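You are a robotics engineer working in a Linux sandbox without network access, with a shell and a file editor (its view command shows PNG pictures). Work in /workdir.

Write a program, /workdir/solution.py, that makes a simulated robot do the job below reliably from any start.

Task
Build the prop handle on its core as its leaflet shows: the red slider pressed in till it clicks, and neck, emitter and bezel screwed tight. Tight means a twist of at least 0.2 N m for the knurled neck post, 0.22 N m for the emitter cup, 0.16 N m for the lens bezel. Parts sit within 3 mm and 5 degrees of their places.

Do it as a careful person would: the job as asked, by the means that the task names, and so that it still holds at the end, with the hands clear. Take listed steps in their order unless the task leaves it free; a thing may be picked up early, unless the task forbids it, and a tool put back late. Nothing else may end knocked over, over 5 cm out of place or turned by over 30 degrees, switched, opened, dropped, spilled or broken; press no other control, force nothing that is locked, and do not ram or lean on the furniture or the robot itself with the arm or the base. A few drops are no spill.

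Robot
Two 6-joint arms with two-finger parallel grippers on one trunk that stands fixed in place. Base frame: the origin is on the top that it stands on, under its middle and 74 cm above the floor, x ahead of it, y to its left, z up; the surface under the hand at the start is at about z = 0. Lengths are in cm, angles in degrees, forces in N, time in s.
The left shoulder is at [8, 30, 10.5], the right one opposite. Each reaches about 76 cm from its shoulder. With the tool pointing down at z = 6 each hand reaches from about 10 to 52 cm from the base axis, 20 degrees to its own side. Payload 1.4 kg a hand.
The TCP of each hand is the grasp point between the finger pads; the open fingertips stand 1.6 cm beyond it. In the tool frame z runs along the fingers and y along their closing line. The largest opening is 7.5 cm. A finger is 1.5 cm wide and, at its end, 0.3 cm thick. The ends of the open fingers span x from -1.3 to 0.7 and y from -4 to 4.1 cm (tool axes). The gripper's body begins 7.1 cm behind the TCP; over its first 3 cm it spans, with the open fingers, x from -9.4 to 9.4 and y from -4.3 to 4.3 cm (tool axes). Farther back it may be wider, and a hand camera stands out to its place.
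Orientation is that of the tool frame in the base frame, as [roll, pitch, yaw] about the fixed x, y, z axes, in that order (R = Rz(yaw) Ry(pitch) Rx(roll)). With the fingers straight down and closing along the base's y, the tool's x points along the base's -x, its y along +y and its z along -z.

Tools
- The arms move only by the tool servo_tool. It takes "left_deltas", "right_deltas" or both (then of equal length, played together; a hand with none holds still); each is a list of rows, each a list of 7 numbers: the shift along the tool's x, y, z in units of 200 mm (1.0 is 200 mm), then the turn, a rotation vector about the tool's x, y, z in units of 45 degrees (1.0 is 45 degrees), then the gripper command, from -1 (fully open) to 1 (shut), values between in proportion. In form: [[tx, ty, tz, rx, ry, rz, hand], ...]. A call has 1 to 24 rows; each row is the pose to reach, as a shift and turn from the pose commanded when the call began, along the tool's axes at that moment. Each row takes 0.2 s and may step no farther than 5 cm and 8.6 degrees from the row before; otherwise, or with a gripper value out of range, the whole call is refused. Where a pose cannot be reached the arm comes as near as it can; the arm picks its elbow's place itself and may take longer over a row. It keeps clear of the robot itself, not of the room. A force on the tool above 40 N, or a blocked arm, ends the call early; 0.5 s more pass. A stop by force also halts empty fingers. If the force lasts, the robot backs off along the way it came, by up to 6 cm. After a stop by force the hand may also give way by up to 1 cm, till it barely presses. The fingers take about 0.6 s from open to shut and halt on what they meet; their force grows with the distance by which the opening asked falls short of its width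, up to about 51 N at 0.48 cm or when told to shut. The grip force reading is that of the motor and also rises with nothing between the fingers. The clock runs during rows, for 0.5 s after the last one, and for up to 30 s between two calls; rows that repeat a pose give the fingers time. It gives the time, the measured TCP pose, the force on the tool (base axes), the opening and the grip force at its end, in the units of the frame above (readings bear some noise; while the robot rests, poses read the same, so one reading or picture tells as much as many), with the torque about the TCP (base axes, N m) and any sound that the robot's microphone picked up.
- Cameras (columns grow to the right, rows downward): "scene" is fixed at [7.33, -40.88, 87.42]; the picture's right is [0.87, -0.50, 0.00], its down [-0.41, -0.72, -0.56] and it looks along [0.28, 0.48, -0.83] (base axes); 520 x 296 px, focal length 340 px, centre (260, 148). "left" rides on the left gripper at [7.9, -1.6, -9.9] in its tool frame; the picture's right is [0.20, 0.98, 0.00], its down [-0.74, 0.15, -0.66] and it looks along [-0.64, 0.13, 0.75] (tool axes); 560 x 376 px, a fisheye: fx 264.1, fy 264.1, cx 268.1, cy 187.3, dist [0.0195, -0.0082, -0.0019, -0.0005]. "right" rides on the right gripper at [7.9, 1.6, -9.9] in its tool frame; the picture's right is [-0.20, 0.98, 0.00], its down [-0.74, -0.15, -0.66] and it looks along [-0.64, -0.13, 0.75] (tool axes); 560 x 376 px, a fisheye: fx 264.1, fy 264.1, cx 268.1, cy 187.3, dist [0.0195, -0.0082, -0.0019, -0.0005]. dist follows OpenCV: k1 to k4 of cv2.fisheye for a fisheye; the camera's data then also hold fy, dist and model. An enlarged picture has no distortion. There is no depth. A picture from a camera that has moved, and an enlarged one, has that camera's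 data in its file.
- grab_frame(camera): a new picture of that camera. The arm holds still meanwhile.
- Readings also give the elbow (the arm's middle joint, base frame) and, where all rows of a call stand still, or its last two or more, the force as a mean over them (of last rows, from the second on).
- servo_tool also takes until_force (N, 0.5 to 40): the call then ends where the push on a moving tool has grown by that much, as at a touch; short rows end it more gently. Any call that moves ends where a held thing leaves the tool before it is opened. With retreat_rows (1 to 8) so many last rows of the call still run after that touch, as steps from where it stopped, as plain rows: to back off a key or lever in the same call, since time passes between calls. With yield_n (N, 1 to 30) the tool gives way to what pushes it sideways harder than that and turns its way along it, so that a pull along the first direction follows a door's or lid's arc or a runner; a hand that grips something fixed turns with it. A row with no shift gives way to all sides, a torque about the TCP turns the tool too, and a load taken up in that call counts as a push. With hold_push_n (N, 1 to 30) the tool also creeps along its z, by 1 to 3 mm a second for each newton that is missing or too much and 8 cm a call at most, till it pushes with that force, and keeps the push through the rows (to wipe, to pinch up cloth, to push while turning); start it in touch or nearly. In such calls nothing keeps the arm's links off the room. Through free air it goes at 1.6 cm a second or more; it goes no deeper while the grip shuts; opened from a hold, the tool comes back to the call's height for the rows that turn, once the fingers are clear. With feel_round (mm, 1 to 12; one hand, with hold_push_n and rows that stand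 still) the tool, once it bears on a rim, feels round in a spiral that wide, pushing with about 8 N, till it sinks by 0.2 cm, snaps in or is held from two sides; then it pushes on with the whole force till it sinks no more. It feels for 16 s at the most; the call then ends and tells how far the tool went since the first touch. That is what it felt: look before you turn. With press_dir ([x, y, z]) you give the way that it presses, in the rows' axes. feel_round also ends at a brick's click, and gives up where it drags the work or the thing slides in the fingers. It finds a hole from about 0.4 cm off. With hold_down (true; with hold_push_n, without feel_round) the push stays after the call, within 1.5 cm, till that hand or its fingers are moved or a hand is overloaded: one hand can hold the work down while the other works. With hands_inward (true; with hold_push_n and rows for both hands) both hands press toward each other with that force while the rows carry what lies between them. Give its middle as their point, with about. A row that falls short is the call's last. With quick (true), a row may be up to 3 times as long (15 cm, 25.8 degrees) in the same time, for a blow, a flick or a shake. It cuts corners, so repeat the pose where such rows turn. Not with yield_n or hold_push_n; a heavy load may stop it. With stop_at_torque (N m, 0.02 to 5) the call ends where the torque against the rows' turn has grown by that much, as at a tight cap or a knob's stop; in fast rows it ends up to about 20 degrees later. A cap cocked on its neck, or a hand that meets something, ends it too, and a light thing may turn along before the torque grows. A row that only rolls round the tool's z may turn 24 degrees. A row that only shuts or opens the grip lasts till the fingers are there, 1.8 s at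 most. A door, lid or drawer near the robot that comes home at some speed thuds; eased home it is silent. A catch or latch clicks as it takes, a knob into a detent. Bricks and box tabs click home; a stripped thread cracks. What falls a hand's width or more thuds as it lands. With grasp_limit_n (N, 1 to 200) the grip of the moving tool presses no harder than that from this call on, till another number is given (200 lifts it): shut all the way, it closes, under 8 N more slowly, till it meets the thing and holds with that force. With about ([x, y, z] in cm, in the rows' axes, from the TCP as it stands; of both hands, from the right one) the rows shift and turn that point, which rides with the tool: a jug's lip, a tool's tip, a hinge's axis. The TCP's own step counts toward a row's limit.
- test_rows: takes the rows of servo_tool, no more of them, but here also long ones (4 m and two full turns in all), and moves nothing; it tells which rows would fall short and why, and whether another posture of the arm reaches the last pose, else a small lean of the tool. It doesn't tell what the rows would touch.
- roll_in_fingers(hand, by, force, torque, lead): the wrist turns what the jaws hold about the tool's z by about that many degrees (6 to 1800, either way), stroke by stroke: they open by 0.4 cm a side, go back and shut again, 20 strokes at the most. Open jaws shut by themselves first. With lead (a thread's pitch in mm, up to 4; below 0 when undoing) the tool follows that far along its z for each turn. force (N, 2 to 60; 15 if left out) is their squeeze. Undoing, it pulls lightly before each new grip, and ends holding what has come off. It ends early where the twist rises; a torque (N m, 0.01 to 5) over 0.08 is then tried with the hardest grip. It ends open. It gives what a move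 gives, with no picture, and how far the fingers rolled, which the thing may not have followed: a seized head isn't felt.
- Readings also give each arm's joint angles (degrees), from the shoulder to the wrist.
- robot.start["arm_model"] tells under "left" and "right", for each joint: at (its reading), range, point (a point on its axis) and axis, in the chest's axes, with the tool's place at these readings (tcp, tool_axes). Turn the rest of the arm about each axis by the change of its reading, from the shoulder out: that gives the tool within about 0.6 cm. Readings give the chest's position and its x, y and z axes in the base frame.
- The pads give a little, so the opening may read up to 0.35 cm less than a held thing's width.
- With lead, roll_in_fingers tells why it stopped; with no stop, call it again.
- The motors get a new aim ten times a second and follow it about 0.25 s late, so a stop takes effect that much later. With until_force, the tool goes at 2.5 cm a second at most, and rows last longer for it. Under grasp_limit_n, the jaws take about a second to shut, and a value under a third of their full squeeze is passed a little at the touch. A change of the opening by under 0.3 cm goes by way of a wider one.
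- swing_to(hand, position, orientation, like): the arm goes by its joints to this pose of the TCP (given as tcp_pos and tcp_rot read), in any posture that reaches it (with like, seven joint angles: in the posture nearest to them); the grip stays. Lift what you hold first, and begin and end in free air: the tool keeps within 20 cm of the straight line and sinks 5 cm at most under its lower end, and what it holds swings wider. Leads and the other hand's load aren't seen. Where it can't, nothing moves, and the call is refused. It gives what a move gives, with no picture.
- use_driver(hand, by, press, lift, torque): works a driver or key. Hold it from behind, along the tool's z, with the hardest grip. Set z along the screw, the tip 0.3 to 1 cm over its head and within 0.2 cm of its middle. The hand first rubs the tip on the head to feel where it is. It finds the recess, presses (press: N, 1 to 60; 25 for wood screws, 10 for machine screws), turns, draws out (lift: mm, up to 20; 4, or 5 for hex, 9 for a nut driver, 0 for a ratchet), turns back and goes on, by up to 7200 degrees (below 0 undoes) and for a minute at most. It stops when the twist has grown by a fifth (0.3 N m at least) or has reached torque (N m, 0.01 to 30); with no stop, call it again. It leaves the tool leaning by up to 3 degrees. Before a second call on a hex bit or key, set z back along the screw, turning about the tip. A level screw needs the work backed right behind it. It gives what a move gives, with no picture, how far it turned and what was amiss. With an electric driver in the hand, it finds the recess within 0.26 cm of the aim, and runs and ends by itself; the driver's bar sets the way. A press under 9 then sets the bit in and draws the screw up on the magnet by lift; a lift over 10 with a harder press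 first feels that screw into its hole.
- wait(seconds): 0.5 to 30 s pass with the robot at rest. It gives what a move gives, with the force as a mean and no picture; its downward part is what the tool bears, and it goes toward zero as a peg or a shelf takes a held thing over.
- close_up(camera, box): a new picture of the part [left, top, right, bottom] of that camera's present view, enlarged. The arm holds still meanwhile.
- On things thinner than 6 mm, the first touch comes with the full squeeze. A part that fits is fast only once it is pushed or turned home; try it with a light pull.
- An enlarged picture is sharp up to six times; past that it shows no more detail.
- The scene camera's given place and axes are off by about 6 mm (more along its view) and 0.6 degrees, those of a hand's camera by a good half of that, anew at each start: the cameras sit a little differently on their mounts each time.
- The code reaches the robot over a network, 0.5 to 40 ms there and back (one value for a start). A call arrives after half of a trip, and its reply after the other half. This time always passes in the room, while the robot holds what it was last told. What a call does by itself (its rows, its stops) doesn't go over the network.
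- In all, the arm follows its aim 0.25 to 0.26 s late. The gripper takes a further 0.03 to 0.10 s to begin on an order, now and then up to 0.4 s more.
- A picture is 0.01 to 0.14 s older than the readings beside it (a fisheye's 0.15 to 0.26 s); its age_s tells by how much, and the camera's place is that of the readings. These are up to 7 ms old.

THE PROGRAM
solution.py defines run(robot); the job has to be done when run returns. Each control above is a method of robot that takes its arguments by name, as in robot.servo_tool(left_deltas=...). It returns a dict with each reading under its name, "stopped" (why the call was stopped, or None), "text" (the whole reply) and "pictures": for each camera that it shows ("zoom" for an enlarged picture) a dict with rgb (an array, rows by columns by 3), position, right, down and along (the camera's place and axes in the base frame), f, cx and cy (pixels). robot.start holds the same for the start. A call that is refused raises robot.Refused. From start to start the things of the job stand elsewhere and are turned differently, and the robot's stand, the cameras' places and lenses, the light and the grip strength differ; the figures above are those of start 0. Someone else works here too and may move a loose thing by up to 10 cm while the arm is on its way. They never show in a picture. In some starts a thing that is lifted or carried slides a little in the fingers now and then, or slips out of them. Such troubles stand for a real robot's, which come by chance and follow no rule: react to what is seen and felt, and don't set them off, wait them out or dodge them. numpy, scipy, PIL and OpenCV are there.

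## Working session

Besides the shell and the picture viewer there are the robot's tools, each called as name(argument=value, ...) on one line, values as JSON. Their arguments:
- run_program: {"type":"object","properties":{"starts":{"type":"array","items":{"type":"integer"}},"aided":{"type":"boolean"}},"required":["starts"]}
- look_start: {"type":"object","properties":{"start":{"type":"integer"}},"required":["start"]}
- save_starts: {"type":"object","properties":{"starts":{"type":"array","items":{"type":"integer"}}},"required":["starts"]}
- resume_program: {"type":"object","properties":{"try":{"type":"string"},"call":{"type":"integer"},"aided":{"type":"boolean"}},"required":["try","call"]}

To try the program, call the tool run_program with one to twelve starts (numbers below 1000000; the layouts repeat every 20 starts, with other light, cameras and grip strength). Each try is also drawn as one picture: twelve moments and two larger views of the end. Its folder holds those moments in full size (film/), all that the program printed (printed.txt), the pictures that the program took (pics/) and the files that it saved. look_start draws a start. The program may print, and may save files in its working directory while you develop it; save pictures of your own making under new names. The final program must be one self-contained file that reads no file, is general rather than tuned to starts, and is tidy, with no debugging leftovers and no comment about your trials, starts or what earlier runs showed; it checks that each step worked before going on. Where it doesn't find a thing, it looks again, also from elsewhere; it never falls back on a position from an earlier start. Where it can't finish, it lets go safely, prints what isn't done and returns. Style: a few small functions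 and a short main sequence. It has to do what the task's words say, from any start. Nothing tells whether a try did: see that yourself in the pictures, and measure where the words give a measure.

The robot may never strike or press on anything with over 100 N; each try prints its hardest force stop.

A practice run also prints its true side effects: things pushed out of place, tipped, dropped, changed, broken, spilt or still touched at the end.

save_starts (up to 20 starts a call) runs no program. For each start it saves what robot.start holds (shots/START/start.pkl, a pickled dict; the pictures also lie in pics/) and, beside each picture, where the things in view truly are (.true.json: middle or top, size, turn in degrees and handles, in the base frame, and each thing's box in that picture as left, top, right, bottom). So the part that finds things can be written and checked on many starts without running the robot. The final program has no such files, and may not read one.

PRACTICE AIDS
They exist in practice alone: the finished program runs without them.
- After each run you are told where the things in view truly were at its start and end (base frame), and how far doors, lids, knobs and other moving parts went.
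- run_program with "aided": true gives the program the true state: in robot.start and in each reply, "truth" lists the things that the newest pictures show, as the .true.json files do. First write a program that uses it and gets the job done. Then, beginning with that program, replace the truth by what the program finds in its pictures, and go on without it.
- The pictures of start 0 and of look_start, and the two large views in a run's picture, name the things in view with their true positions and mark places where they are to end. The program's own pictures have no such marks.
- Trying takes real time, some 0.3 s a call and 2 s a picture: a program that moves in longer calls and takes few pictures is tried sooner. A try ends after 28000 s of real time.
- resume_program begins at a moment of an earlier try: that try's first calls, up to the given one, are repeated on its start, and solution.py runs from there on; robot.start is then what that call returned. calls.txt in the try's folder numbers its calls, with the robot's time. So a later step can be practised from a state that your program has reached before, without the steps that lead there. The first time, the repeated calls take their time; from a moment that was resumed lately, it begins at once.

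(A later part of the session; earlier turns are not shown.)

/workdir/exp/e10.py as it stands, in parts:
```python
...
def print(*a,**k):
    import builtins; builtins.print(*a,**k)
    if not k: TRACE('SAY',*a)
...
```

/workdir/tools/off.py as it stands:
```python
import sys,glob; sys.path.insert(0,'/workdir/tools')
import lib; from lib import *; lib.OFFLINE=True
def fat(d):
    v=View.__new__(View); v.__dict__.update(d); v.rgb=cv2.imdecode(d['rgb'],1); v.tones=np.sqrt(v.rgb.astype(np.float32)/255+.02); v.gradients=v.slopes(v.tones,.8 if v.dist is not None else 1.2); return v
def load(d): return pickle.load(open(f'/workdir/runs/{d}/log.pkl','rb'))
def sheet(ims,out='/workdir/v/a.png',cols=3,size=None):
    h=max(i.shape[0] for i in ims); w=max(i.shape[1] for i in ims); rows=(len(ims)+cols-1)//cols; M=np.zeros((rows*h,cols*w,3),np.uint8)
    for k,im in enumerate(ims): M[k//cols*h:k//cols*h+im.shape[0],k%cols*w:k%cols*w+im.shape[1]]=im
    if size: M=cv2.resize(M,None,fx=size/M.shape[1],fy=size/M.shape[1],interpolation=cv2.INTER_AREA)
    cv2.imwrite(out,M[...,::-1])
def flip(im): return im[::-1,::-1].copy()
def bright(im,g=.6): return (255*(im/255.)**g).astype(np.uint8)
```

run_program(starts=[60,61,62,63], aided=true)

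```text
start 60: the program ran to its end; ended at 1393 s after 819 calls; force stops 0; side effects: none; picture: runs/033_start60/film.png
truly, at the start (base frame, cm): belt ring middle [34.3, 14.1, 2.3], turned -90.0 degrees; ribbed collar middle [42.1, 30.0, 2.5], turned -90.0 degrees; leather grip ring middle [26.5, 22.5, 2.8], turned -90.0 degrees; brass spacer middle [34.3, 37.5, 2.3], turned -90.0 degrees; leather grip ring middle [42.1, 15.0, 2.8], turned -90.0 degrees; brass spacer middle [26.5, 30.0, 2.3], turned -90.0 degrees; leather grip ring middle [34.3, 22.5, 2.8], turned -90.0 degrees; brass spacer middle [26.5, 15.0, 2.3], turned -90.0 degrees; leather grip ring middle [42.1, 22.5, 2.8], turned -90.0 degrees; switch housing middle [33.6, 30.0, 4.1], turned -90.0 degrees; copper ring middle [26.5, -22.6, 2.4], turned -90.0 degrees; small cooling fin middle [26.5, -7.0, 2.5], turned -90.0 degrees; medium cooling fin middle [42.1, -22.6, 2.5], turned -90.0 degrees; large cooling fin middle [34.3, -7.0, 2.5], turned -90.0 degrees; lamp module middle [51.5, -21.6, 2.4], turned 124.0 degrees; green lens middle [46.7, 0.0, 2.2], turned 127.0 degrees
truly, at the end (base frame, cm): belt ring middle [33.5, 3.2, 3.9], turned -89.0 degrees; ribbed collar middle [33.5, 4.0, 4.6], turned -116.0 degrees; leather grip ring middle [33.5, 4.0, 5.9], turned -98.0 degrees; brass spacer middle [38.2, 32.2, 1.5], turned -39.0 degrees; leather grip ring middle [33.5, 4.1, 7.5], turned -166.0 degrees; brass spacer middle [26.5, 30.0, 2.3], turned -90.0 degrees; leather grip ring middle [34.3, 22.5, 2.8], turned -90.0 degrees; brass spacer middle [26.5, 15.0, 2.3], turned -90.0 degrees; leather grip ring middle [42.1, 22.5, 2.8], turned -90.0 degrees; switch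 housing middle [29.0, 9.4, 3.6], turned -141.0 degrees; copper ring middle [26.5, -22.6, 2.4], turned -90.0 degrees; small cooling fin middle [26.5, -7.0, 2.5], turned -90.0 degrees; medium cooling fin middle [42.1, -22.6, 2.5], turned -90.0 degrees; large cooling fin middle [34.3, -7.0, 2.5], turned -90.0 degrees; lamp module middle [51.5, -21.6, 2.4], turned 124.0 degrees; green lens middle [46.7, 0.0, 2.2], turned 127.0 degrees
Mishap: test drop of the belt ring at [37.11 11.7  17.09].
Mishap: the fingers met something at the belt ring.
Mishap: test drop of the leather ring at [28.77 20.29 13.32].
Mishap: test drop of the brass spacer at [36.44 30.59 12.87].
Mishap: the brass spacer does not sit on the stack as it should.
Mishap: the brass spacer does not sit on the stack as it should.
Mishap: the brass spacer does not sit on the stack as it should.
Mishap: the brass spacer is not where it was.
Mishap: the leather ring does not sit on the stack as it should.
Mishap: the leather ring does not sit on the stack as it should.
Mishap: the leather ring does not sit on the stack as it should.
Mishap: the leather ring does not sit on the stack as it should.
Mishap: the leather ring does not sit on the stack as it should.
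Mishap: the leather ring does not sit on the stack as it should.
Mishap: the leather ring does not sit on the stack as it should.
Mishap: the leather ring does not sit on the stack as it should.
Mishap: the leather ring does not sit on the stack as it should.
Mishap: the leather ring does not sit on the stack as it should.
Traceback (most recent call last):
  File "solution.py", line 1686, in run
    for step in LEAFLET[:UPTO]: w.mount(*step)
                                ~~~~~~~^^^^^^^
  File "solution.py", line 1606, in g
    t=time.process_time(); r=f(self,*a,**k)
                             ~^^^^^^^^^^^^^
  File "solution.py", line 1537, in mount
    raise Trouble(f'the {name} could not be mounted')
<run_path>.Trouble: the leather ring could not be mounted

start 61: the program ran to its end; ended at 1248 s after 428 calls; force stops 0; side effects: none; picture: runs/033_start61/film.png
truly, at the start (base frame, cm): belt ring middle [34.3, 19.1, 2.3], turned -90.0 degrees; ribbed collar middle [42.1, 35.0, 2.5], turned -90.0 degrees; leather grip ring middle [26.5, 27.5, 2.8], turned -90.0 degrees; brass spacer middle [34.3, 42.5, 2.3], turned -90.0 degrees; leather grip ring middle [42.1, 20.0, 2.8], turned -90.0 degrees; brass spacer middle [26.5, 35.0, 2.3], turned -90.0 degrees; leather grip ring middle [34.3, 27.5, 2.8], turned -90.0 degrees; brass spacer middle [26.5, 20.0, 2.3], turned -90.0 degrees; leather grip ring middle [42.1, 27.5, 2.8], turned -90.0 degrees; switch housing middle [33.6, 35.0, 4.1], turned -90.0 degrees; copper ring middle [26.5, -17.6, 2.4], turned -90.0 degrees; small cooling fin middle [26.5, -2.0, 2.5], turned -90.0 degrees; medium cooling fin middle [42.1, -17.6, 2.5], turned -90.0 degrees; large cooling fin middle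 [34.3, -2.0, 2.5], turned -90.0 degrees; lamp module middle [47.7, -19.0, 2.4], turned 52.0 degrees; green lens middle [16.5, 9.0, 1.0], turned 102.0 degrees
truly, at the end (base frame, cm): belt ring middle [33.5, 8.2, 3.8], turned -89.0 degrees; ribbed collar middle [33.5, 9.0, 4.6], turned -56.0 degrees; leather grip ring middle [33.4, 9.0, 5.9], turned -144.0 degrees; brass spacer middle [33.5, 9.0, 6.9], turned -144.0 degrees; leather grip ring middle [33.4, 9.0, 8.0], turned -108.0 degrees; brass spacer middle [33.4, 9.0, 9.0], turned -108.0 degrees; leather grip ring middle [33.5, 9.0, 10.0], turned -109.0 degrees; brass spacer middle [33.5, 9.0, 11.1], turned -109.0 degrees; leather grip ring middle [33.5, 9.0, 12.1], turned -109.0 degrees; switch housing middle [13.0, -15.2, 1.6], turned -168.0 degrees; copper ring middle [26.5, -17.6, 2.4], turned -90.0 degrees; small cooling fin middle [26.5, -2.0, 2.5], turned -90.0 degrees; medium cooling fin middle [42.1, -17.6, 2.5], turned -90.0 degrees; large cooling fin middle [34.3, -2.0, 2.5], turned -90.0 degrees; lamp module middle [47.7, -19.0, 2.4], turned 52.0 degrees; green lens middle [16.5, 9.0, 1.0], turned 102.0 degrees
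Mishap: test drop of the collar at [42.94 23.69 16.49].
Mishap: test drop of the brass spacer at [39.92 21.11 20.63].
Mishap: test drop of the housing at [36.89 22.66 21.3 ].
Mishap: the housing lies otherwise than it seemed.
Mishap: no grasp fits the housing as it lay.
Mishap: the housing lies otherwise than it seemed.
Mishap: no grasp fits the housing as it lay.
Mishap: the fingers have missed the housing.
Mishap: the housing lies otherwise than it seemed.
Mishap: the housing lies otherwise than it seemed.
Mishap: no grasp fits the housing as it lay.
Mishap: no grasp fits the housing as it lay.
Traceback (most recent call last):
  File "solution.py", line 1686, in run
    for step in LEAFLET[:UPTO]: w.mount(*step)
                                ~~~~~~~^^^^^^^
  File "solution.py", line 1606, in g
    t=time.process_time(); r=f(self,*a,**k)
                             ~^^^^^^^^^^^^^
  File "solution.py", line 1537, in mount
    raise Trouble(f'the {name} could not be mounted')
<run_path>.Trouble: the housing could not be mounted

start 62: the program ran to its end; ended at 1107 s after 509 calls; force stops 0; side effects: none; picture: runs/033_start62/film.png
truly, at the start (base frame, cm): belt ring middle [29.3, 4.1, 2.3], turned -90.0 degrees; ribbed collar middle [37.1, 20.0, 2.5], turned -90.0 degrees; leather grip ring middle [21.5, 12.5, 2.8], turned -90.0 degrees; brass spacer middle [29.3, 27.5, 2.3], turned -90.0 degrees; leather grip ring middle [37.1, 5.0, 2.8], turned -90.0 degrees; brass spacer middle [21.5, 20.0, 2.3], turned -90.0 degrees; leather grip ring middle [29.3, 12.5, 2.8], turned -90.0 degrees; brass spacer middle [21.5, 5.0, 2.3], turned -90.0 degrees; leather grip ring middle [37.1, 12.5, 2.8], turned -90.0 degrees; switch housing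 middle [28.6, 20.0, 4.1], turned -90.0 degrees; copper ring middle [21.5, -32.6, 2.4], turned -90.0 degrees; small cooling fin middle [21.5, -17.0, 2.5], turned -90.0 degrees; medium cooling fin middle [37.1, -32.6, 2.5], turned -90.0 degrees; large cooling fin middle [29.3, -17.0, 2.5], turned -90.0 degrees; lamp module middle [12.3, -0.2, 1.2], turned -103.0 degrees; green lens middle [18.6, -8.5, 2.2], turned 99.0 degrees
truly, at the end (base frame, cm): belt ring middle [28.5, -6.8, 3.8], turned -88.0 degrees; ribbed collar middle [28.5, -6.0, 4.6], turned -131.0 degrees; leather grip ring middle [28.4, -5.9, 5.9], turned -117.0 degrees; brass spacer middle [28.4, -6.0, 6.9], turned -166.0 degrees; leather grip ring middle [28.5, -5.9, 8.0], turned -94.0 degrees; brass spacer middle [28.5, -5.9, 9.0], turned -165.0 degrees; leather grip ring middle [28.5, -5.9, 10.0], turned -93.0 degrees; brass spacer middle [28.5, -5.9, 11.1], turned -93.0 degrees; leather grip ring middle [28.5, -6.0, 12.1], turned -129.0 degrees; switch housing middle [27.7, -6.1, 15.0], turned -83.0 degrees; copper ring middle [21.5, -32.6, 2.4], turned -90.0 degrees; small cooling fin middle [21.5, -17.0, 2.5], turned -90.0 degrees; medium cooling fin middle [37.1, -32.6, 2.5], turned -90.0 degrees; large cooling fin middle [29.3, -17.0, 2.5], turned -90.0 degrees; lamp module middle [12.3, -0.2, 1.2], turned -103.0 degrees; green lens middle [18.6, -8.5, 2.2], turned 99.0 degrees
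Mishap: test drop of the belt ring at [33.43 -0.15 21.77].
Mishap: the fingers met something at the belt ring.
Mishap: test drop of the leather ring at [26.35  0.74 21.84].
Mishap: test drop of the slider at [31.03 -9.45 22.51].
Mishap: the slider lies otherwise than it seemed.
Mishap: no grasp fits the slider as it lay.
Mishap: no grasp fits the slider as it lay.
Mishap: the slider lies otherwise than it seemed.
Mishap: no grasp fits the slider as it lay.
Mishap: no grasp fits the slider as it lay.
Mishap: the slider lies otherwise than it seemed.
Mishap: no grasp fits the slider as it lay.
Mishap: no grasp fits the slider as it lay.
Traceback (most recent call last):
  File "solution.py", line 1686, in run
    for step in LEAFLET[:UPTO]: w.mount(*step)
                                ~~~~~~~^^^^^^^
  File "solution.py", line 1606, in g
    t=time.process_time(); r=f(self,*a,**k)
                             ~^^^^^^^^^^^^^
  File "solution.py", line 1537, in mount
    raise Trouble(f'the {name} could not be mounted')
<run_path>.Trouble: the slider could not be mounted

start 63: the program ran to its end; ended at 1036 s after 412 calls; force stops 0; side effects: none; picture: runs/033_start63/film.png
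truly, at the start (base frame, cm): belt ring middle [29.3, 14.1, 2.3], turned -90.0 degrees; ribbed collar middle [37.1, 30.0, 2.5], turned -90.0 degrees; leather grip ring middle [21.5, 22.5, 2.8], turned -90.0 degrees; brass spacer middle [29.3, 37.5, 2.3], turned -90.0 degrees; leather grip ring middle [37.1, 15.0, 2.8], turned -90.0 degrees; brass spacer middle [21.5, 30.0, 2.3], turned -90.0 degrees; leather grip ring middle [29.3, 22.5, 2.8], turned -90.0 degrees; brass spacer middle [21.5, 15.0, 2.3], turned -90.0 degrees; leather grip ring middle [37.1, 22.5, 2.8], turned -90.0 degrees; switch housing middle [28.6, 30.0, 4.1], turned -90.0 degrees; copper ring middle [21.5, -22.6, 2.4], turned -90.0 degrees; small cooling fin middle [21.5, -7.0, 2.5], turned -90.0 degrees; medium cooling fin middle [37.1, -22.6, 2.5], turned -90.0 degrees; large cooling fin middle [29.3, -7.0, 2.5], turned -90.0 degrees; lamp module middle [14.0, -13.7, 1.2], turned 144.0 degrees; green lens middle [36.4, 5.7, 2.2], turned 71.0 degrees
truly, at the end (base frame, cm): belt ring middle [28.5, 3.2, 3.8], turned -89.0 degrees; ribbed collar middle [28.5, 4.1, 4.6], turned 9.0 degrees; leather grip ring middle [28.5, 4.1, 5.9], turned -156.0 degrees; brass spacer middle [28.5, 4.0, 6.9], turned -144.0 degrees; leather grip ring middle [28.5, 4.0, 8.0], turned -122.0 degrees; brass spacer middle [28.5, 4.0, 9.0], turned -50.0 degrees; leather grip ring middle [28.5, 4.1, 10.0], turned -122.0 degrees; leather grip ring middle [28.5, 4.0, 12.1], turned -122.0 degrees; switch housing middle [28.1, 26.9, 2.8], turned -132.0 degrees; copper ring middle [21.5, -22.6, 2.4], turned -90.0 degrees; small cooling fin middle [21.5, -7.0, 2.5], turned -90.0 degrees; medium cooling fin middle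 [37.1, -22.6, 2.5], turned -90.0 degrees; large cooling fin middle [29.3, -7.0, 2.5], turned -90.0 degrees; green lens middle [36.4, 5.7, 2.2], turned 71.0 degrees; switch slider middle [37.1, -7.0, 3.0], turned -90.0 degrees; knurled neck post middle [29.3, -14.8, 4.9], turned -90.0 degrees
Mishap: test drop of the collar at [37.39 16.46 18.11].
Mishap: test drop of the brass spacer at [31.78 11.96 22.78].
Mishap: test drop of the housing at [31.48 24.01 17.21].
Mishap: no grasp fits the housing as it lay.
Mishap: no grasp fits the housing as it lay.
Mishap: no grasp fits the housing as it lay.
Mishap: no grasp fits the housing as it lay.
Mishap: no grasp fits the housing as it lay.
Mishap: no grasp fits the housing as it lay.
Mishap: no grasp fits the housing as it lay.
Mishap: no grasp fits the housing as it lay.
Mishap: no grasp fits the housing as it lay.
Traceback (most recent call last):
  File "solution.py", line 1686, in run
    for step in LEAFLET[:UPTO]: w.mount(*step)
                                ~~~~~~~^^^^^^^
  File "solution.py", line 1606, in g
    t=time.process_time(); r=f(self,*a,**k)
                             ~^^^^^^^^^^^^^
  File "solution.py", line 1537, in mount
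    raise Trouble(f'the {name} could not be mounted')
<run_path>.Trouble: the housing could not be mounted
```

```bash
cd /workdir; grep -v -e servo_tool -e ' fit ' -e TRAVEL -e grab_frame runs/033_start60/trace.txt | sed -n '/MOUNT brass/,$p' | cut -c1-210 | head -48
```

```text
[207] MOUNT brass spacer 505.1 cpu 227 wall 993
[207] CHOOSE brass spacer left heading 18 lean 40 cpu 0.2
[207] PICK brass spacer left [33.95 36.89  2.25] tilt 0 heading 18 slant 40 lean 40
[220] SAY Mishap: test drop of the brass spacer at [36.44 30.59 12.87].
[225] RECOGNISE brass spacer [37.85 31.89  1.3 ] (array([37.19, 30.8 ,  2.25]), 0) cpu 8.0
[225] CHOOSE brass spacer left heading 26 lean 40 cpu 0.3
[227] PICK brass spacer left [37.19 30.8   2.25] tilt 0 heading 26 slant 40 lean 40
[230] RECOGNISE brass spacer [37.19 30.8   2.25] (array([36.63, 30.11,  2.25]), 0) cpu 6.3
[243] MEASURE brass spacer seen 0 change [-0. -0.  0.] [ 0.  0. -0.] at [-0.07  0.06 19.67] tilt 0.5 ([26.5, 15.0, 2.3], -90.0, 0)
[250] MEASURE brass spacer seen 1 change [ 0.14 -0.15 -0.05] [ 0.9   0.49 -0.03] at [ 0.07 -0.16 19.3 ] tilt 1.1 ([26.5, 15.0, 2.3], -90.0, 0)
[257] MEASURE brass spacer seen 1 change [-0.2   0.43 -0.19] [2.1  2.18 0.48] at [-0.18  0.42 19.23] tilt 2.9 ([26.5, 15.0, 2.3], -90.0, 0)
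[263] MEASURE brass spacer seen 0 change [0. 0. 0.] [-0. -0.  0.] at [-0.01 -0.04 19.33] tilt 0.2 ([26.5, 15.0, 2.3], -90.0, 0)
[270] MEASURE brass spacer seen 0 change [0. 0. 0.] [ 0.  0. -0.] at [ 0.03 -0.07 19.47] tilt 0.2 ([26.5, 15.0, 2.3], -90.0, 0)
[276] DOWN brass spacer [ 0.1  -0.01  3.48] (np.float64(3.350000000000012), 0.3)
[284] SAY Mishap: the brass spacer does not sit on the stack as it should.
[284] CHOOSE brass spacer left heading -44 lean 60 cpu 0.2
[285] PICK brass spacer left [33.11  3.4   6.39] tilt 0 heading -44 slant 60 lean 60
[301] MEASURE brass spacer seen 0 change [ 0. -0.  0.] [-0.  0.  0.] at [ 0.18 -0.08 20.07] tilt 0.9 ([26.5, 15.0, 2.3], -90.0, 0)
[308] MEASURE brass spacer seen 1 change [-0.55  0.45 -0.74] [-0.79 -1.27  0.25] at [-0.21  0.22 19.25] tilt 3.3 ([26.5, 15.0, 2.3], -90.0, 0)
[315] MEASURE brass spacer seen 0 change [ 0. -0.  0.] [ 0. -0.  0.] at [-0.03 -0.01 19.27] tilt 0.4 ([26.5, 15.0, 2.3], -90.0, 0)
[322] MEASURE brass spacer seen 1 change [ 0.17 -0.04 -0.19] [-1.12 -1.03 -0.79] at [ 0.12 -0.05 19.11] tilt 1.5 ([26.5, 15.0, 2.3], -90.0, 0)
[329] MEASURE brass spacer seen 2 change [0.02 0.09 0.07] [1.32 1.56 3.26] at [-0.12  0.19 19.21] tilt 2.5 ([26.5, 15.0, 2.3], -90.0, 0)
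[338] MEASURE brass spacer seen 1 change [ 0.16 -0.19  0.01] [-0.1  -0.45  0.02] at [-0.01 -0.02 19.48] tilt 0.3 ([26.5, 15.0, 2.3], -90.0, 0)
[345] MEASURE brass spacer seen 1 change [ 0.14 -0.1  -0.16] [-0.8  -0.52 -0.22] at [ 0.14 -0.13 19.23] tilt 1.1 ([26.5, 15.0, 2.3], -90.0, 0)
[350] MEASURE brass spacer seen 1 change [0.05 0.29 0.02] [ 1.94  1.47 -0.86] at [ 0.09  0.3  19.34] tilt 2.3 ([26.5, 15.0, 2.3], -90.0, 0)
[356] MEASURE brass spacer seen 2 change [-0.08 -0.08 -0.04] [-0.08  0.11 -1.51] at [-0.07 -0.11 19.27] tilt 0.1 ([26.5, 15.0, 2.3], -90.0, 0)
[363] MEASURE brass spacer seen 2 change [-0.09 -0.06  0.05] [-0.05  0.17 -0.39] at [-0.22  0.02 19.42] tilt 0.6 ([26.5, 15.0, 2.3], -90.0, 0)
[372] MEASURE brass spacer seen 1 change [-0.09 -0.16 -0.26] [0.1  0.33 0.89] at [-0.27 -0.08 19.1 ] tilt 0.9 ([26.5, 15.0, 2.3], -90.0, 0)
[378] MEASURE brass spacer seen 2 change [0.06 0.05 0.28] [-0.76 -1.21 -2.07] at [ 0.06 -0.02 19.64] tilt 1.4 ([26.5, 15.0, 2.3], -90.0, 0)
[384] MEASURE brass spacer seen 2 change [-0.03 -0.02 -0.06] [0.97 1.33 0.21] at [-0.05 -0.18 19.27] tilt 1.9 ([26.5, 15.0, 2.3], -90.0, 0)
[394] MEASURE brass spacer seen 2 change [ 0.02 -0.04  0.18] [-0.78 -0.79  0.18] at [-0.05 -0.   18.24] tilt 0.5 ([26.5, 15.0, 2.3], -90.0, 0)
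[401] MEASURE brass spacer seen 2 change [-0.04  0.06 -0.27] [ 0.53  0.61 -0.02] at [ 0.01  0.06 17.66] tilt 1.0 ([26.5, 15.0, 2.3], -90.0, 0)
[407] MEASURE brass spacer seen 2 change [-0.02 -0.03  0.13] [-0.8  -0.97  0.12] at [ 0.08 -0.02 18.14] tilt 1.1 ([26.5, 15.0, 2.3], -90.0, 0)
[413] DOWN brass spacer [0.09 0.06 0.87] (np.float64(0.7500000000000113), 0.3)
[421] SAY Mishap: the brass spacer does not sit on the stack as it should.
[421] CHOOSE brass spacer left heading -62 lean 60 cpu 0.3
[422] PICK brass spacer left [33.12  3.4   6.4 ] tilt 1 heading -62 slant 59 lean 60
[438] MEASURE brass spacer seen 2 change [0.02 0.05 0.13] [-0.13  0.64  0.44] at [-0.06  0.   19.87] tilt 0.7 ([26.5, 15.0, 2.3], -90.0, 0)
[444] DOWN brass spacer [-0.01 -0.    0.29] (0.05, 0.3)
[452] SAY Mishap: the brass spacer does not sit on the stack as it should.
[452] CHOOSE brass spacer left heading -44 lean 55 cpu 0.4
[453] PICK brass spacer left [33.08  3.45  6.46] tilt 0 heading -44 slant 55 lean 55
[456] SAY Mishap: the brass spacer is not where it was.
[458] SEAT brass spacer -0.0 ([26.5, 15.0, 2.3], -90.0, 0)
[458] MOUNT leather ring 826.4 cpu 277 wall 1751
[458] CHOOSE leather ring left heading -18 lean 40 cpu 0.3
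[458] PICK leather ring left [41.75 14.39  2.8 ] tilt 0 heading -18 slant 40 lean 40
[474] MEASURE leather ring seen 2 change [ 0.12 -0.15  0.04] [ 0.01 -0.15 -0.1 ] at [ 0.15 -0.08 19.65] tilt 0.4 ([33.6, 3.9, 20.4], -116.0, 1)
```

```bash
cd /workdir; cat tools/show.py; sed -n '/^\[220\]/,/^\[244\]/p' runs/033_start60/trace.txt | cut -c1-200 | grep -v TRAVEL; python3 - <<'E'
import cv2,numpy as np
ims=[cv2.imread(f'runs/033_start60/rec/{n:04d}.jpg') for n in (225,230)]
cv2.imwrite('v/a.png',np.hstack(ims))
E
```

```text
import sys,re; sys.path.insert(0,'/workdir/tools')
from off import *
d=sys.argv[1]; ims=[]
for n in sys.argv[2:]:
    dd,n=(n.split(':') if ':' in n else (d,n)); ims.append(cv2.resize(cv2.imread(f'/workdir/runs/{dd}/fits/{int(n):03d}.jpg')[...,::-1],(400,400),interpolation=cv2.INTER_AREA))
sheet(ims,cols=4)
[220] servo_tool l 1  t 523.4 p [37.06, 31.1, 12.84] F [-0.4, 0.4, 0.1] M [0.01, 0.02, -0.03] gap 0.01 34.8 |  
[220] SAY Mishap: test drop of the brass spacer at [36.44 30.59 12.87].
[221] servo_tool l 1  t 524.3 p [37.07, 31.03, 12.8] F [-1.0, 0.0, -0.2] M [0.01, 0.05, -0.02] gap 1.23 0.0 |  
[222] servo_tool l 7  t 526.3 p [32.67, 30.8, 15.27] F [-0.2, -0.3, -0.4] M [-0.03, -0.01, 0.04] gap 1.23 0.1 |  
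[223] servo_tool l 17  t 530.4 p [28.21, 31.73, 14.1] F [0.2, -0.3, 0.3] M [0.01, 0.05, -0.01] gap 7.49 0.0 |  
[224] fit 197 21 bodies s=0.71 x=[ 0.01  0.02 -0.  ] [ 0.07 -0.07  0.06] cpu 0.6
[225] RECOGNISE brass spacer [37.85 31.89  1.3 ] (array([37.19, 30.8 ,  2.25]), 0) cpu 8.0
[225] CHOOSE brass spacer left heading 26 lean 40 cpu 0.3
[226] servo_tool r 24  t 546.3 p [27.14, -30.44, 17.53] F [0.2, -0.8, 1.1] M [-0.01, 0.0, -0.02] gap 7.51 0.2 |  
[227] servo_tool r 1  t 547.0 p [26.58, -31.26, 16.94] F [0.2, 0.4, 1.1] M [0.03, 0.05, -0.03] gap 7.51 0.1 |  
[227] PICK brass spacer left [37.19 30.8   2.25] tilt 0 heading 26 slant 40 lean 40
[228] servo_tool l 21  t 552.0 p [37.08, 30.93, 7.07] F [1.0, 0.3, 0.4] M [0.03, 0.02, -0.02] gap 4.96 0.0 |  
[229] fit 198 22 bodies s=0.69 x=[ 0.03  0.05 -0.01] [0.1  0.   0.07] cpu 0.3
[230] RECOGNISE brass spacer [37.19 30.8   2.25] (array([36.63, 30.11,  2.25]), 0) cpu 6.3
[231] servo_tool l 3  t 559.9 p [36.6, 30.38, 4.26] F [-0.1, -0.6, 1.3] M [0.02, 0.04, -0.03] gap 4.96 0.0 |  
[232] servo_tool l 4 {'until_force': 8} t 561.5 p [36.55, 30.26, 3.01] F [1.2, 0.5, -0.2] M [0.0, 0.03, -0.05] gap 4.96 0.0 |  
[233] servo_tool l 2  t 562.4 p [36.61, 30.39, 2.95] F [0.1, -0.6, 0.4] M [0.07, 0.0, -0.01] gap 4.96 0.1 |  
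[234] servo_tool l 1 {'grasp_limit_n': 200} t 563.5 p [36.39, 30.72, 2.96] F [0.1, 1.0, 1.1] M [-0.03, 0.03, -0.02] gap 3.03 50.9 |  
[235] servo_tool l 4  t 564.9 p [36.2, 30.73, 4.69] F [0.1, -0.1, -0.5] M [0.01, 0.0, -0.07] gap 3.03 50.6 |  
[236] servo_tool l 2  t 565.8 p [36.12, 30.71, 8.62] F [-0.2, 0.4, -2.8] M [0.01, -0.03, 0.01] gap 3.03 50.9 |  
[237] servo_tool l 23  t 571.5 p [33.28, 4.73, 22.72] F [-0.7, 0.1, -1.0] M [-0.02, -0.02, -0.02] gap 3.03 50.9 |  
[238] servo_tool r 24  t 577.0 p [23.56, -5.89, 28.69] F [0.5, -0.4, -0.7] M [0.0, 0.0, 0.03] gap 7.51 0.0 |  
[239] servo_tool r 4  t 578.4 p [22.78, -4.88, 29.16] F [-0.2, -0.8, -0.9] M [-0.03, 0.04, -0.01] gap 7.51 0.0 |  
[240] servo_tool l 4  t 579.9 p [33.06, 4.49, 20.82] F [-0.1, 1.0, -1.9] M [-0.01, 0.01, 0.04] gap 3.03 51.1 |  
[241] servo_tool l 2  t 580.8 p [33.06, 4.49, 20.82] F [0.2, -0.1, -1.6] M [-0.03, -0.06, 0.02] gap 3.03 51.4 |  
[242] fit 199 4 bodies s=0.50 x=[ 0.05  0.03 -0.01] [ 0.   -0.01  0.04] cpu 0.1
[242] fit 200 brass spacer s=0.24 x=[ 0.2   0.02 -0.36] [1.29 1.5  0.06] cpu 0.1
[243] fit 201 4 bodies s=0.75 x=[ 0.02  0.01 -0.01] [-0.   -0.02 -0.01] cpu 0.1
[243] fit 202 brass spacer s=0.25 x=[ 0.29 -0.43  0.1 ] [-2.73 -2.08 -0.15] cpu 0.1
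[243] MEASURE brass spacer seen 0 change [-0. -0.  0.] [ 0.  0. -0.] at [-0.07  0.06 19.67] tilt 0.5 ([26.5, 15.0, 2.3], -90.0, 0)
[244] servo_tool l 2  t 582.3 p [33.06, 4.41, 20.45] F [0.8, -1.4, -1.3] M [-0.03, -0.01, -0.01] gap 3.03 51.0 |  
```

View /workdir/v/a.png

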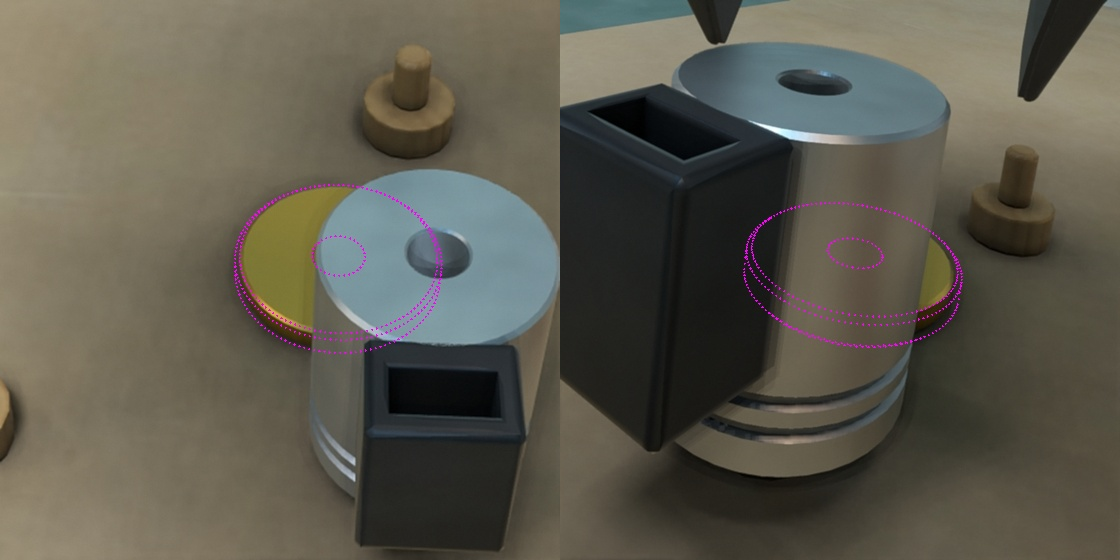

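```bash
cd /workdir; for s in 61 63; do grep -v -e servo_tool -e ' fit ' -e TRAVEL -e grab_frame -e '^ ' runs/033_start$s/trace.txt | sed -n '/MOUNT housing/,$p' | cut -c1-150 | head -$((s==61?42:12)); echo; done; python3 - <<'E'
import cv2,numpy as np,glob,sys
sys.path.insert(0,'tools')
from off import *
fs=[f for s,n in ((61,335),(63,340)) for f in sorted(glob.glob(f'runs/033_start{s}/rec/*.jpg')) if int(f[-8:-4])>n]
print(len(fs)); ims=[]
for f in fs[:14]+fs[-6:]:
    im=cv2.resize(bright(cv2.imread(f)[...,::-1],.75),(320,320)); cv2.putText(im,f[14:16]+' '+f[-8:-4],(3,14),0,.5,(255,255,0),1); ims.append(im)
sheet(ims,cols=5)
E
```

```text
[351] MOUNT housing 632.3 cpu 147 wall 1300
[351] CHOOSE housing left heading -18 lean 40 cpu 0.2
[351] PICK housing left [34.98 35.04  4.1 ] tilt 0 heading -18 slant 40 lean 40
[363] SAY Mishap: test drop of the housing at [36.89 22.66 21.3 ].
[368] RECOGNISE housing [42.3  52.65  0.1 ] None cpu 38.0
[369] RECOGNISE housing [38.57 24.09  1.3 ] (array([35.88, 25.21,  2.86]), 115) cpu 30.3
[369] NOPLAN housing [34.5  26.53  3.73] 0.1
[369] PICK housing left [35.88 25.21  2.86] tilt 115 heading -44 slant 5 lean 120
[372] RECOGNISE housing [35.88 25.21  2.86] (array([35.15, 25.08,  3.61]), 68) cpu 43.9
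[372] SAY Mishap: the housing lies otherwise than it seemed.
[372] NOPLAN housing [36.5  23.68  2.82] 0.2
[372] SAY Mishap: no grasp fits the housing as it lay.
[375] RECOGNISE housing [45.15 52.65  0.1 ] None cpu 42.1
[376] RECOGNISE housing [38.09 24.3   1.3 ] (array([35.2 , 25.06,  3.52]), 112) cpu 41.7
[376] NOPLAN housing [33.86 26.47  4.3 ] 0.1
[376] PICK housing left [35.2  25.06  3.52] tilt 112 heading -42 slant 13 lean 120
[379] RECOGNISE housing [35.2  25.06  3.52] (array([35.14, 25.13,  3.62]), 68) cpu 41.7
[379] SAY Mishap: the housing lies otherwise than it seemed.
[379] NOPLAN housing [36.49 23.73  2.83] 0.2
[379] SAY Mishap: no grasp fits the housing as it lay.
[382] RECOGNISE housing [39.96 52.8   0.1 ] None cpu 38.8
[383] RECOGNISE housing [38.07 24.85  1.3 ] None cpu 36.7
[384] RECOGNISE housing [33.93 24.35  1.3 ] (array([33.17, 24.73,  5.72]), 57) cpu 35.7
[384] NOPLAN housing [31.59 23.93  4.59] 0.2
[384] PICK housing left [33.17 24.73  5.72] tilt 57 heading 27 slant 3 lean 60
[389] RECOGNISE housing [33.17 24.73  5.72] (array([33.67, 24.32,  5.46]), 58) cpu 31.5
[395] SAY Mishap: the fingers have missed the housing.
[398] RECOGNISE housing [40.5  52.65  0.1 ] None cpu 42.1
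[399] RECOGNISE housing [36.82 23.54  1.3 ] (array([35.  , 24.01,  3.56]), 53) cpu 39.2
[399] NOPLAN housing [33.42 23.46  2.3 ] 0.4
[399] PICK housing left [35.   24.01  3.56] tilt 53 heading 20 slant 22 lean 75
[402] RECOGNISE housing [35.   24.01  3.56] (array([34.51, 23.59,  2.76]), 89) cpu 36.6
[402] SAY Mishap: the housing lies otherwise than it seemed.
[402] NOPLAN housing [33.86 25.59  2.73] 0.2
[402] PICK housing left [34.51 23.59  2.76] tilt 89 heading -72 slant 2 lean 90
[405] RECOGNISE housing [34.51 23.59  2.76] (array([35.88, 24.1 ,  2.95]), 90) cpu 37.9
[405] SAY Mishap: the housing lies otherwise than it seemed.
[405] NOPLAN housing [36.57 22.12  2.96] 0.1
[405] PICK housing left [35.88 24.1   2.95] tilt 90 heading -71 slant 16 lean 90
[408] RECOGNISE housing [35.88 24.1   2.95] (array([35.91, 24.09,  2.97]), 90) cpu 35.6
[414] NOPLAN housing [15.92  0.98  1.75] 0.1
[414] NOPLAN housing [ 15.77 -11.06   1.75] 0.1

[364] MOUNT housing 651.7 cpu 159 wall 1417
[364] CHOOSE housing left heading -90 lean 35 cpu 0.4
[364] PICK housing left [29.55 29.52  4.1 ] tilt 0 heading -90 slant 35 lean 35
[378] SAY Mishap: test drop of the housing at [31.48 24.01 17.21].
[383] RECOGNISE housing [38.4 46.8  0.5] None cpu 44.1
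[384] RECOGNISE housing [29.55 26.07  1.3 ] (array([28.86, 27.02,  2.93]), 90) cpu 43.7
[384] NOPLAN housing [30.43 25.63  2.94] 0.2
[384] SAY Mishap: no grasp fits the housing as it lay.
[387] RECOGNISE housing [29.72 25.27  1.3 ] (array([28.85, 26.99,  2.95]), 90) cpu 43.2
[387] NOPLAN housing [30.42 25.6   2.95] 0.2
[387] SAY Mishap: no grasp fits the housing as it lay.
[390] RECOGNISE housing [30.29 24.56  1.3 ] (array([28.82, 27.06,  2.96]), 90) cpu 39.4

26
```

View /workdir/v/a.png

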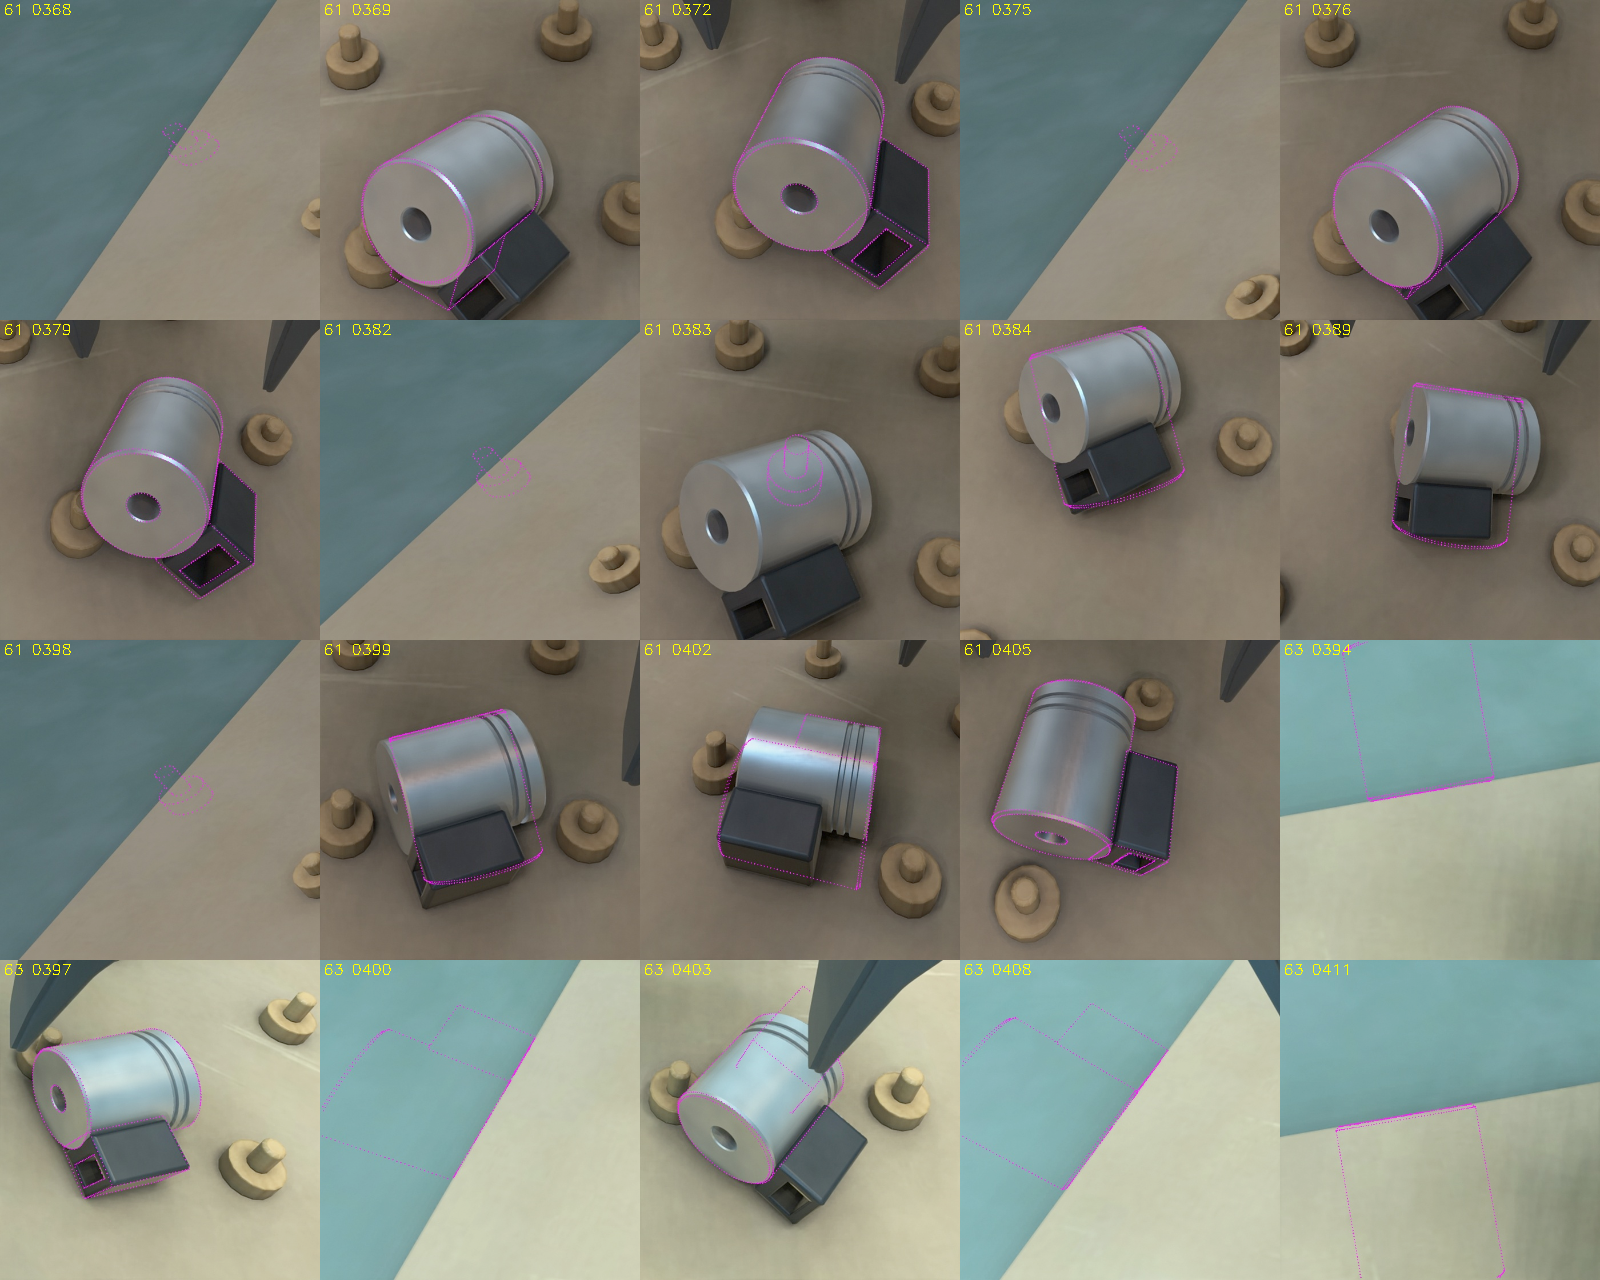

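```bash
cd /workdir; for r in runs/0*; do [ -f $r/calls.txt ] || continue; n=$(grep -c "" $r/calls.txt); m=$(grep -h -o -i -e "left the [a-z ]*" -e "slipped[a-z ]*" -e "thud" $r/trace.txt $r/printed.txt 2>/dev/null | sort | uniq -c | tr '\n' ';' | tr -s ' '); [ -n "$m" ] && echo $r $n $m; done; grep -h -B2 -e "has slipped" runs/02*/trace.txt runs/03[012]*/trace.txt | cut -c1-260 | head -40
```

```text
runs/019_start0 302 3 thud;
runs/019_start13 340 1 thud;
runs/027_start22 228 2 left the tool;
runs/028_start35 382 2 left the tool;
runs/032_start49 1540 4 left the tool; 1 thud;
runs/033_start60 819 2 thud;
runs/033_start61 428 2 thud;
runs/033_start62 509 3 thud;
runs/033_start63 412 2 thud;
```

```bash
cd /workdir; grep -v -e servo_tool -e ' fit ' -e TRAVEL -e grab_frame -e '^ ' runs/033_start62/trace.txt | sed -n '/MOUNT slider/,$p' | cut -c1-130 | grep -v NOPLAN| head -36; python3 - <<'E'
import cv2,numpy as np,glob,sys
sys.path.insert(0,'tools')
from off import *
fs=[f for s,n in ((62,400),) for f in sorted(glob.glob(f'runs/033_start{s}/rec/*.jpg')) if int(f[-8:-4])>n]
print(len(fs)); ims=[]
for f in fs[:15]:
    im=cv2.resize(bright(cv2.imread(f)[80:480,80:480,::-1],.75),(280,280)); cv2.putText(im,f[14:16]+' '+f[-8:-4],(3,14),0,.5,(255,255,0),1); ims.append(im)
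sheet(ims,cols=5)
E
```

```text
[449] MOUNT slider 812.2 cpu 244 wall 1749
[449] CHOOSE slider right heading 0 lean 40 cpu 0.0
[451] PICK slider right [ 37.57 -16.84   3.  ] tilt 0 heading 0 slant 40 lean 40
[465] SAY Mishap: test drop of the slider at [31.03 -9.45 22.51].
[479] RECOGNISE slider [ 30.88 -10.49   1.3 ] (array([ 30.36, -11.51,   3.11]), 28) cpu 18.8
[479] CHOOSE slider right heading 28 lean 60 cpu 0.0
[481] PICK slider right [ 30.36 -11.51   3.11] tilt 28 heading 28 slant 45 lean 60
[485] RECOGNISE slider [ 30.36 -11.51   3.11] (array([ 29.62, -11.36,   1.95]), 114) cpu 15.6
[485] SAY Mishap: the slider lies otherwise than it seemed.
[485] SAY Mishap: no grasp fits the slider as it lay.
[489] RECOGNISE slider [ 30.91 -10.42   1.3 ] (array([ 30.79, -10.64,   1.62]), 91) cpu 14.8
[489] SAY Mishap: no grasp fits the slider as it lay.
[492] RECOGNISE slider [ 31.44 -10.36   1.3 ] (array([ 30.07, -11.58,   3.15]), 18) cpu 11.4
[492] CHOOSE slider right heading 44 lean 40 cpu 0.0
[492] PICK slider right [ 30.07 -11.58   3.15] tilt 18 heading 44 slant 46 lean 40
[495] RECOGNISE slider [ 30.07 -11.58   3.15] (array([ 31.03, -10.34,   1.35]), 90) cpu 14.5
[495] SAY Mishap: the slider lies otherwise than it seemed.
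[495] SAY Mishap: no grasp fits the slider as it lay.
[499] RECOGNISE slider [ 30.93 -10.5    1.3 ] (array([ 30.85, -10.57,   1.53]), 90) cpu 17.7
[499] SAY Mishap: no grasp fits the slider as it lay.
[502] RECOGNISE slider [ 31.   -10.55   1.3 ] (array([ 29.55, -11.24,   3.  ]), 0) cpu 17.8
[502] CHOOSE slider right heading 116 lean 40 cpu 0.0
[502] PICK slider right [ 29.55 -11.24   3.  ] tilt 0 heading 116 slant 40 lean 40
[505] RECOGNISE slider [ 29.55 -11.24   3.  ] (array([ 31.05, -13.23,   3.7 ]), 54) cpu 19.5
[505] SAY Mishap: the slider lies otherwise than it seemed.
[505] SAY Mishap: no grasp fits the slider as it lay.
[508] RECOGNISE slider [ 30.97 -10.43   1.3 ] (array([ 30.23, -11.05,   2.21]), 59) cpu 14.9
[508] SAY Mishap: no grasp fits the slider as it lay.
[508] SAY Traceback (most recent call last):
<run_path>.Trouble: the slider could not be mounted

[509] END 1088.5 cpu 420 wall 2321
9
```

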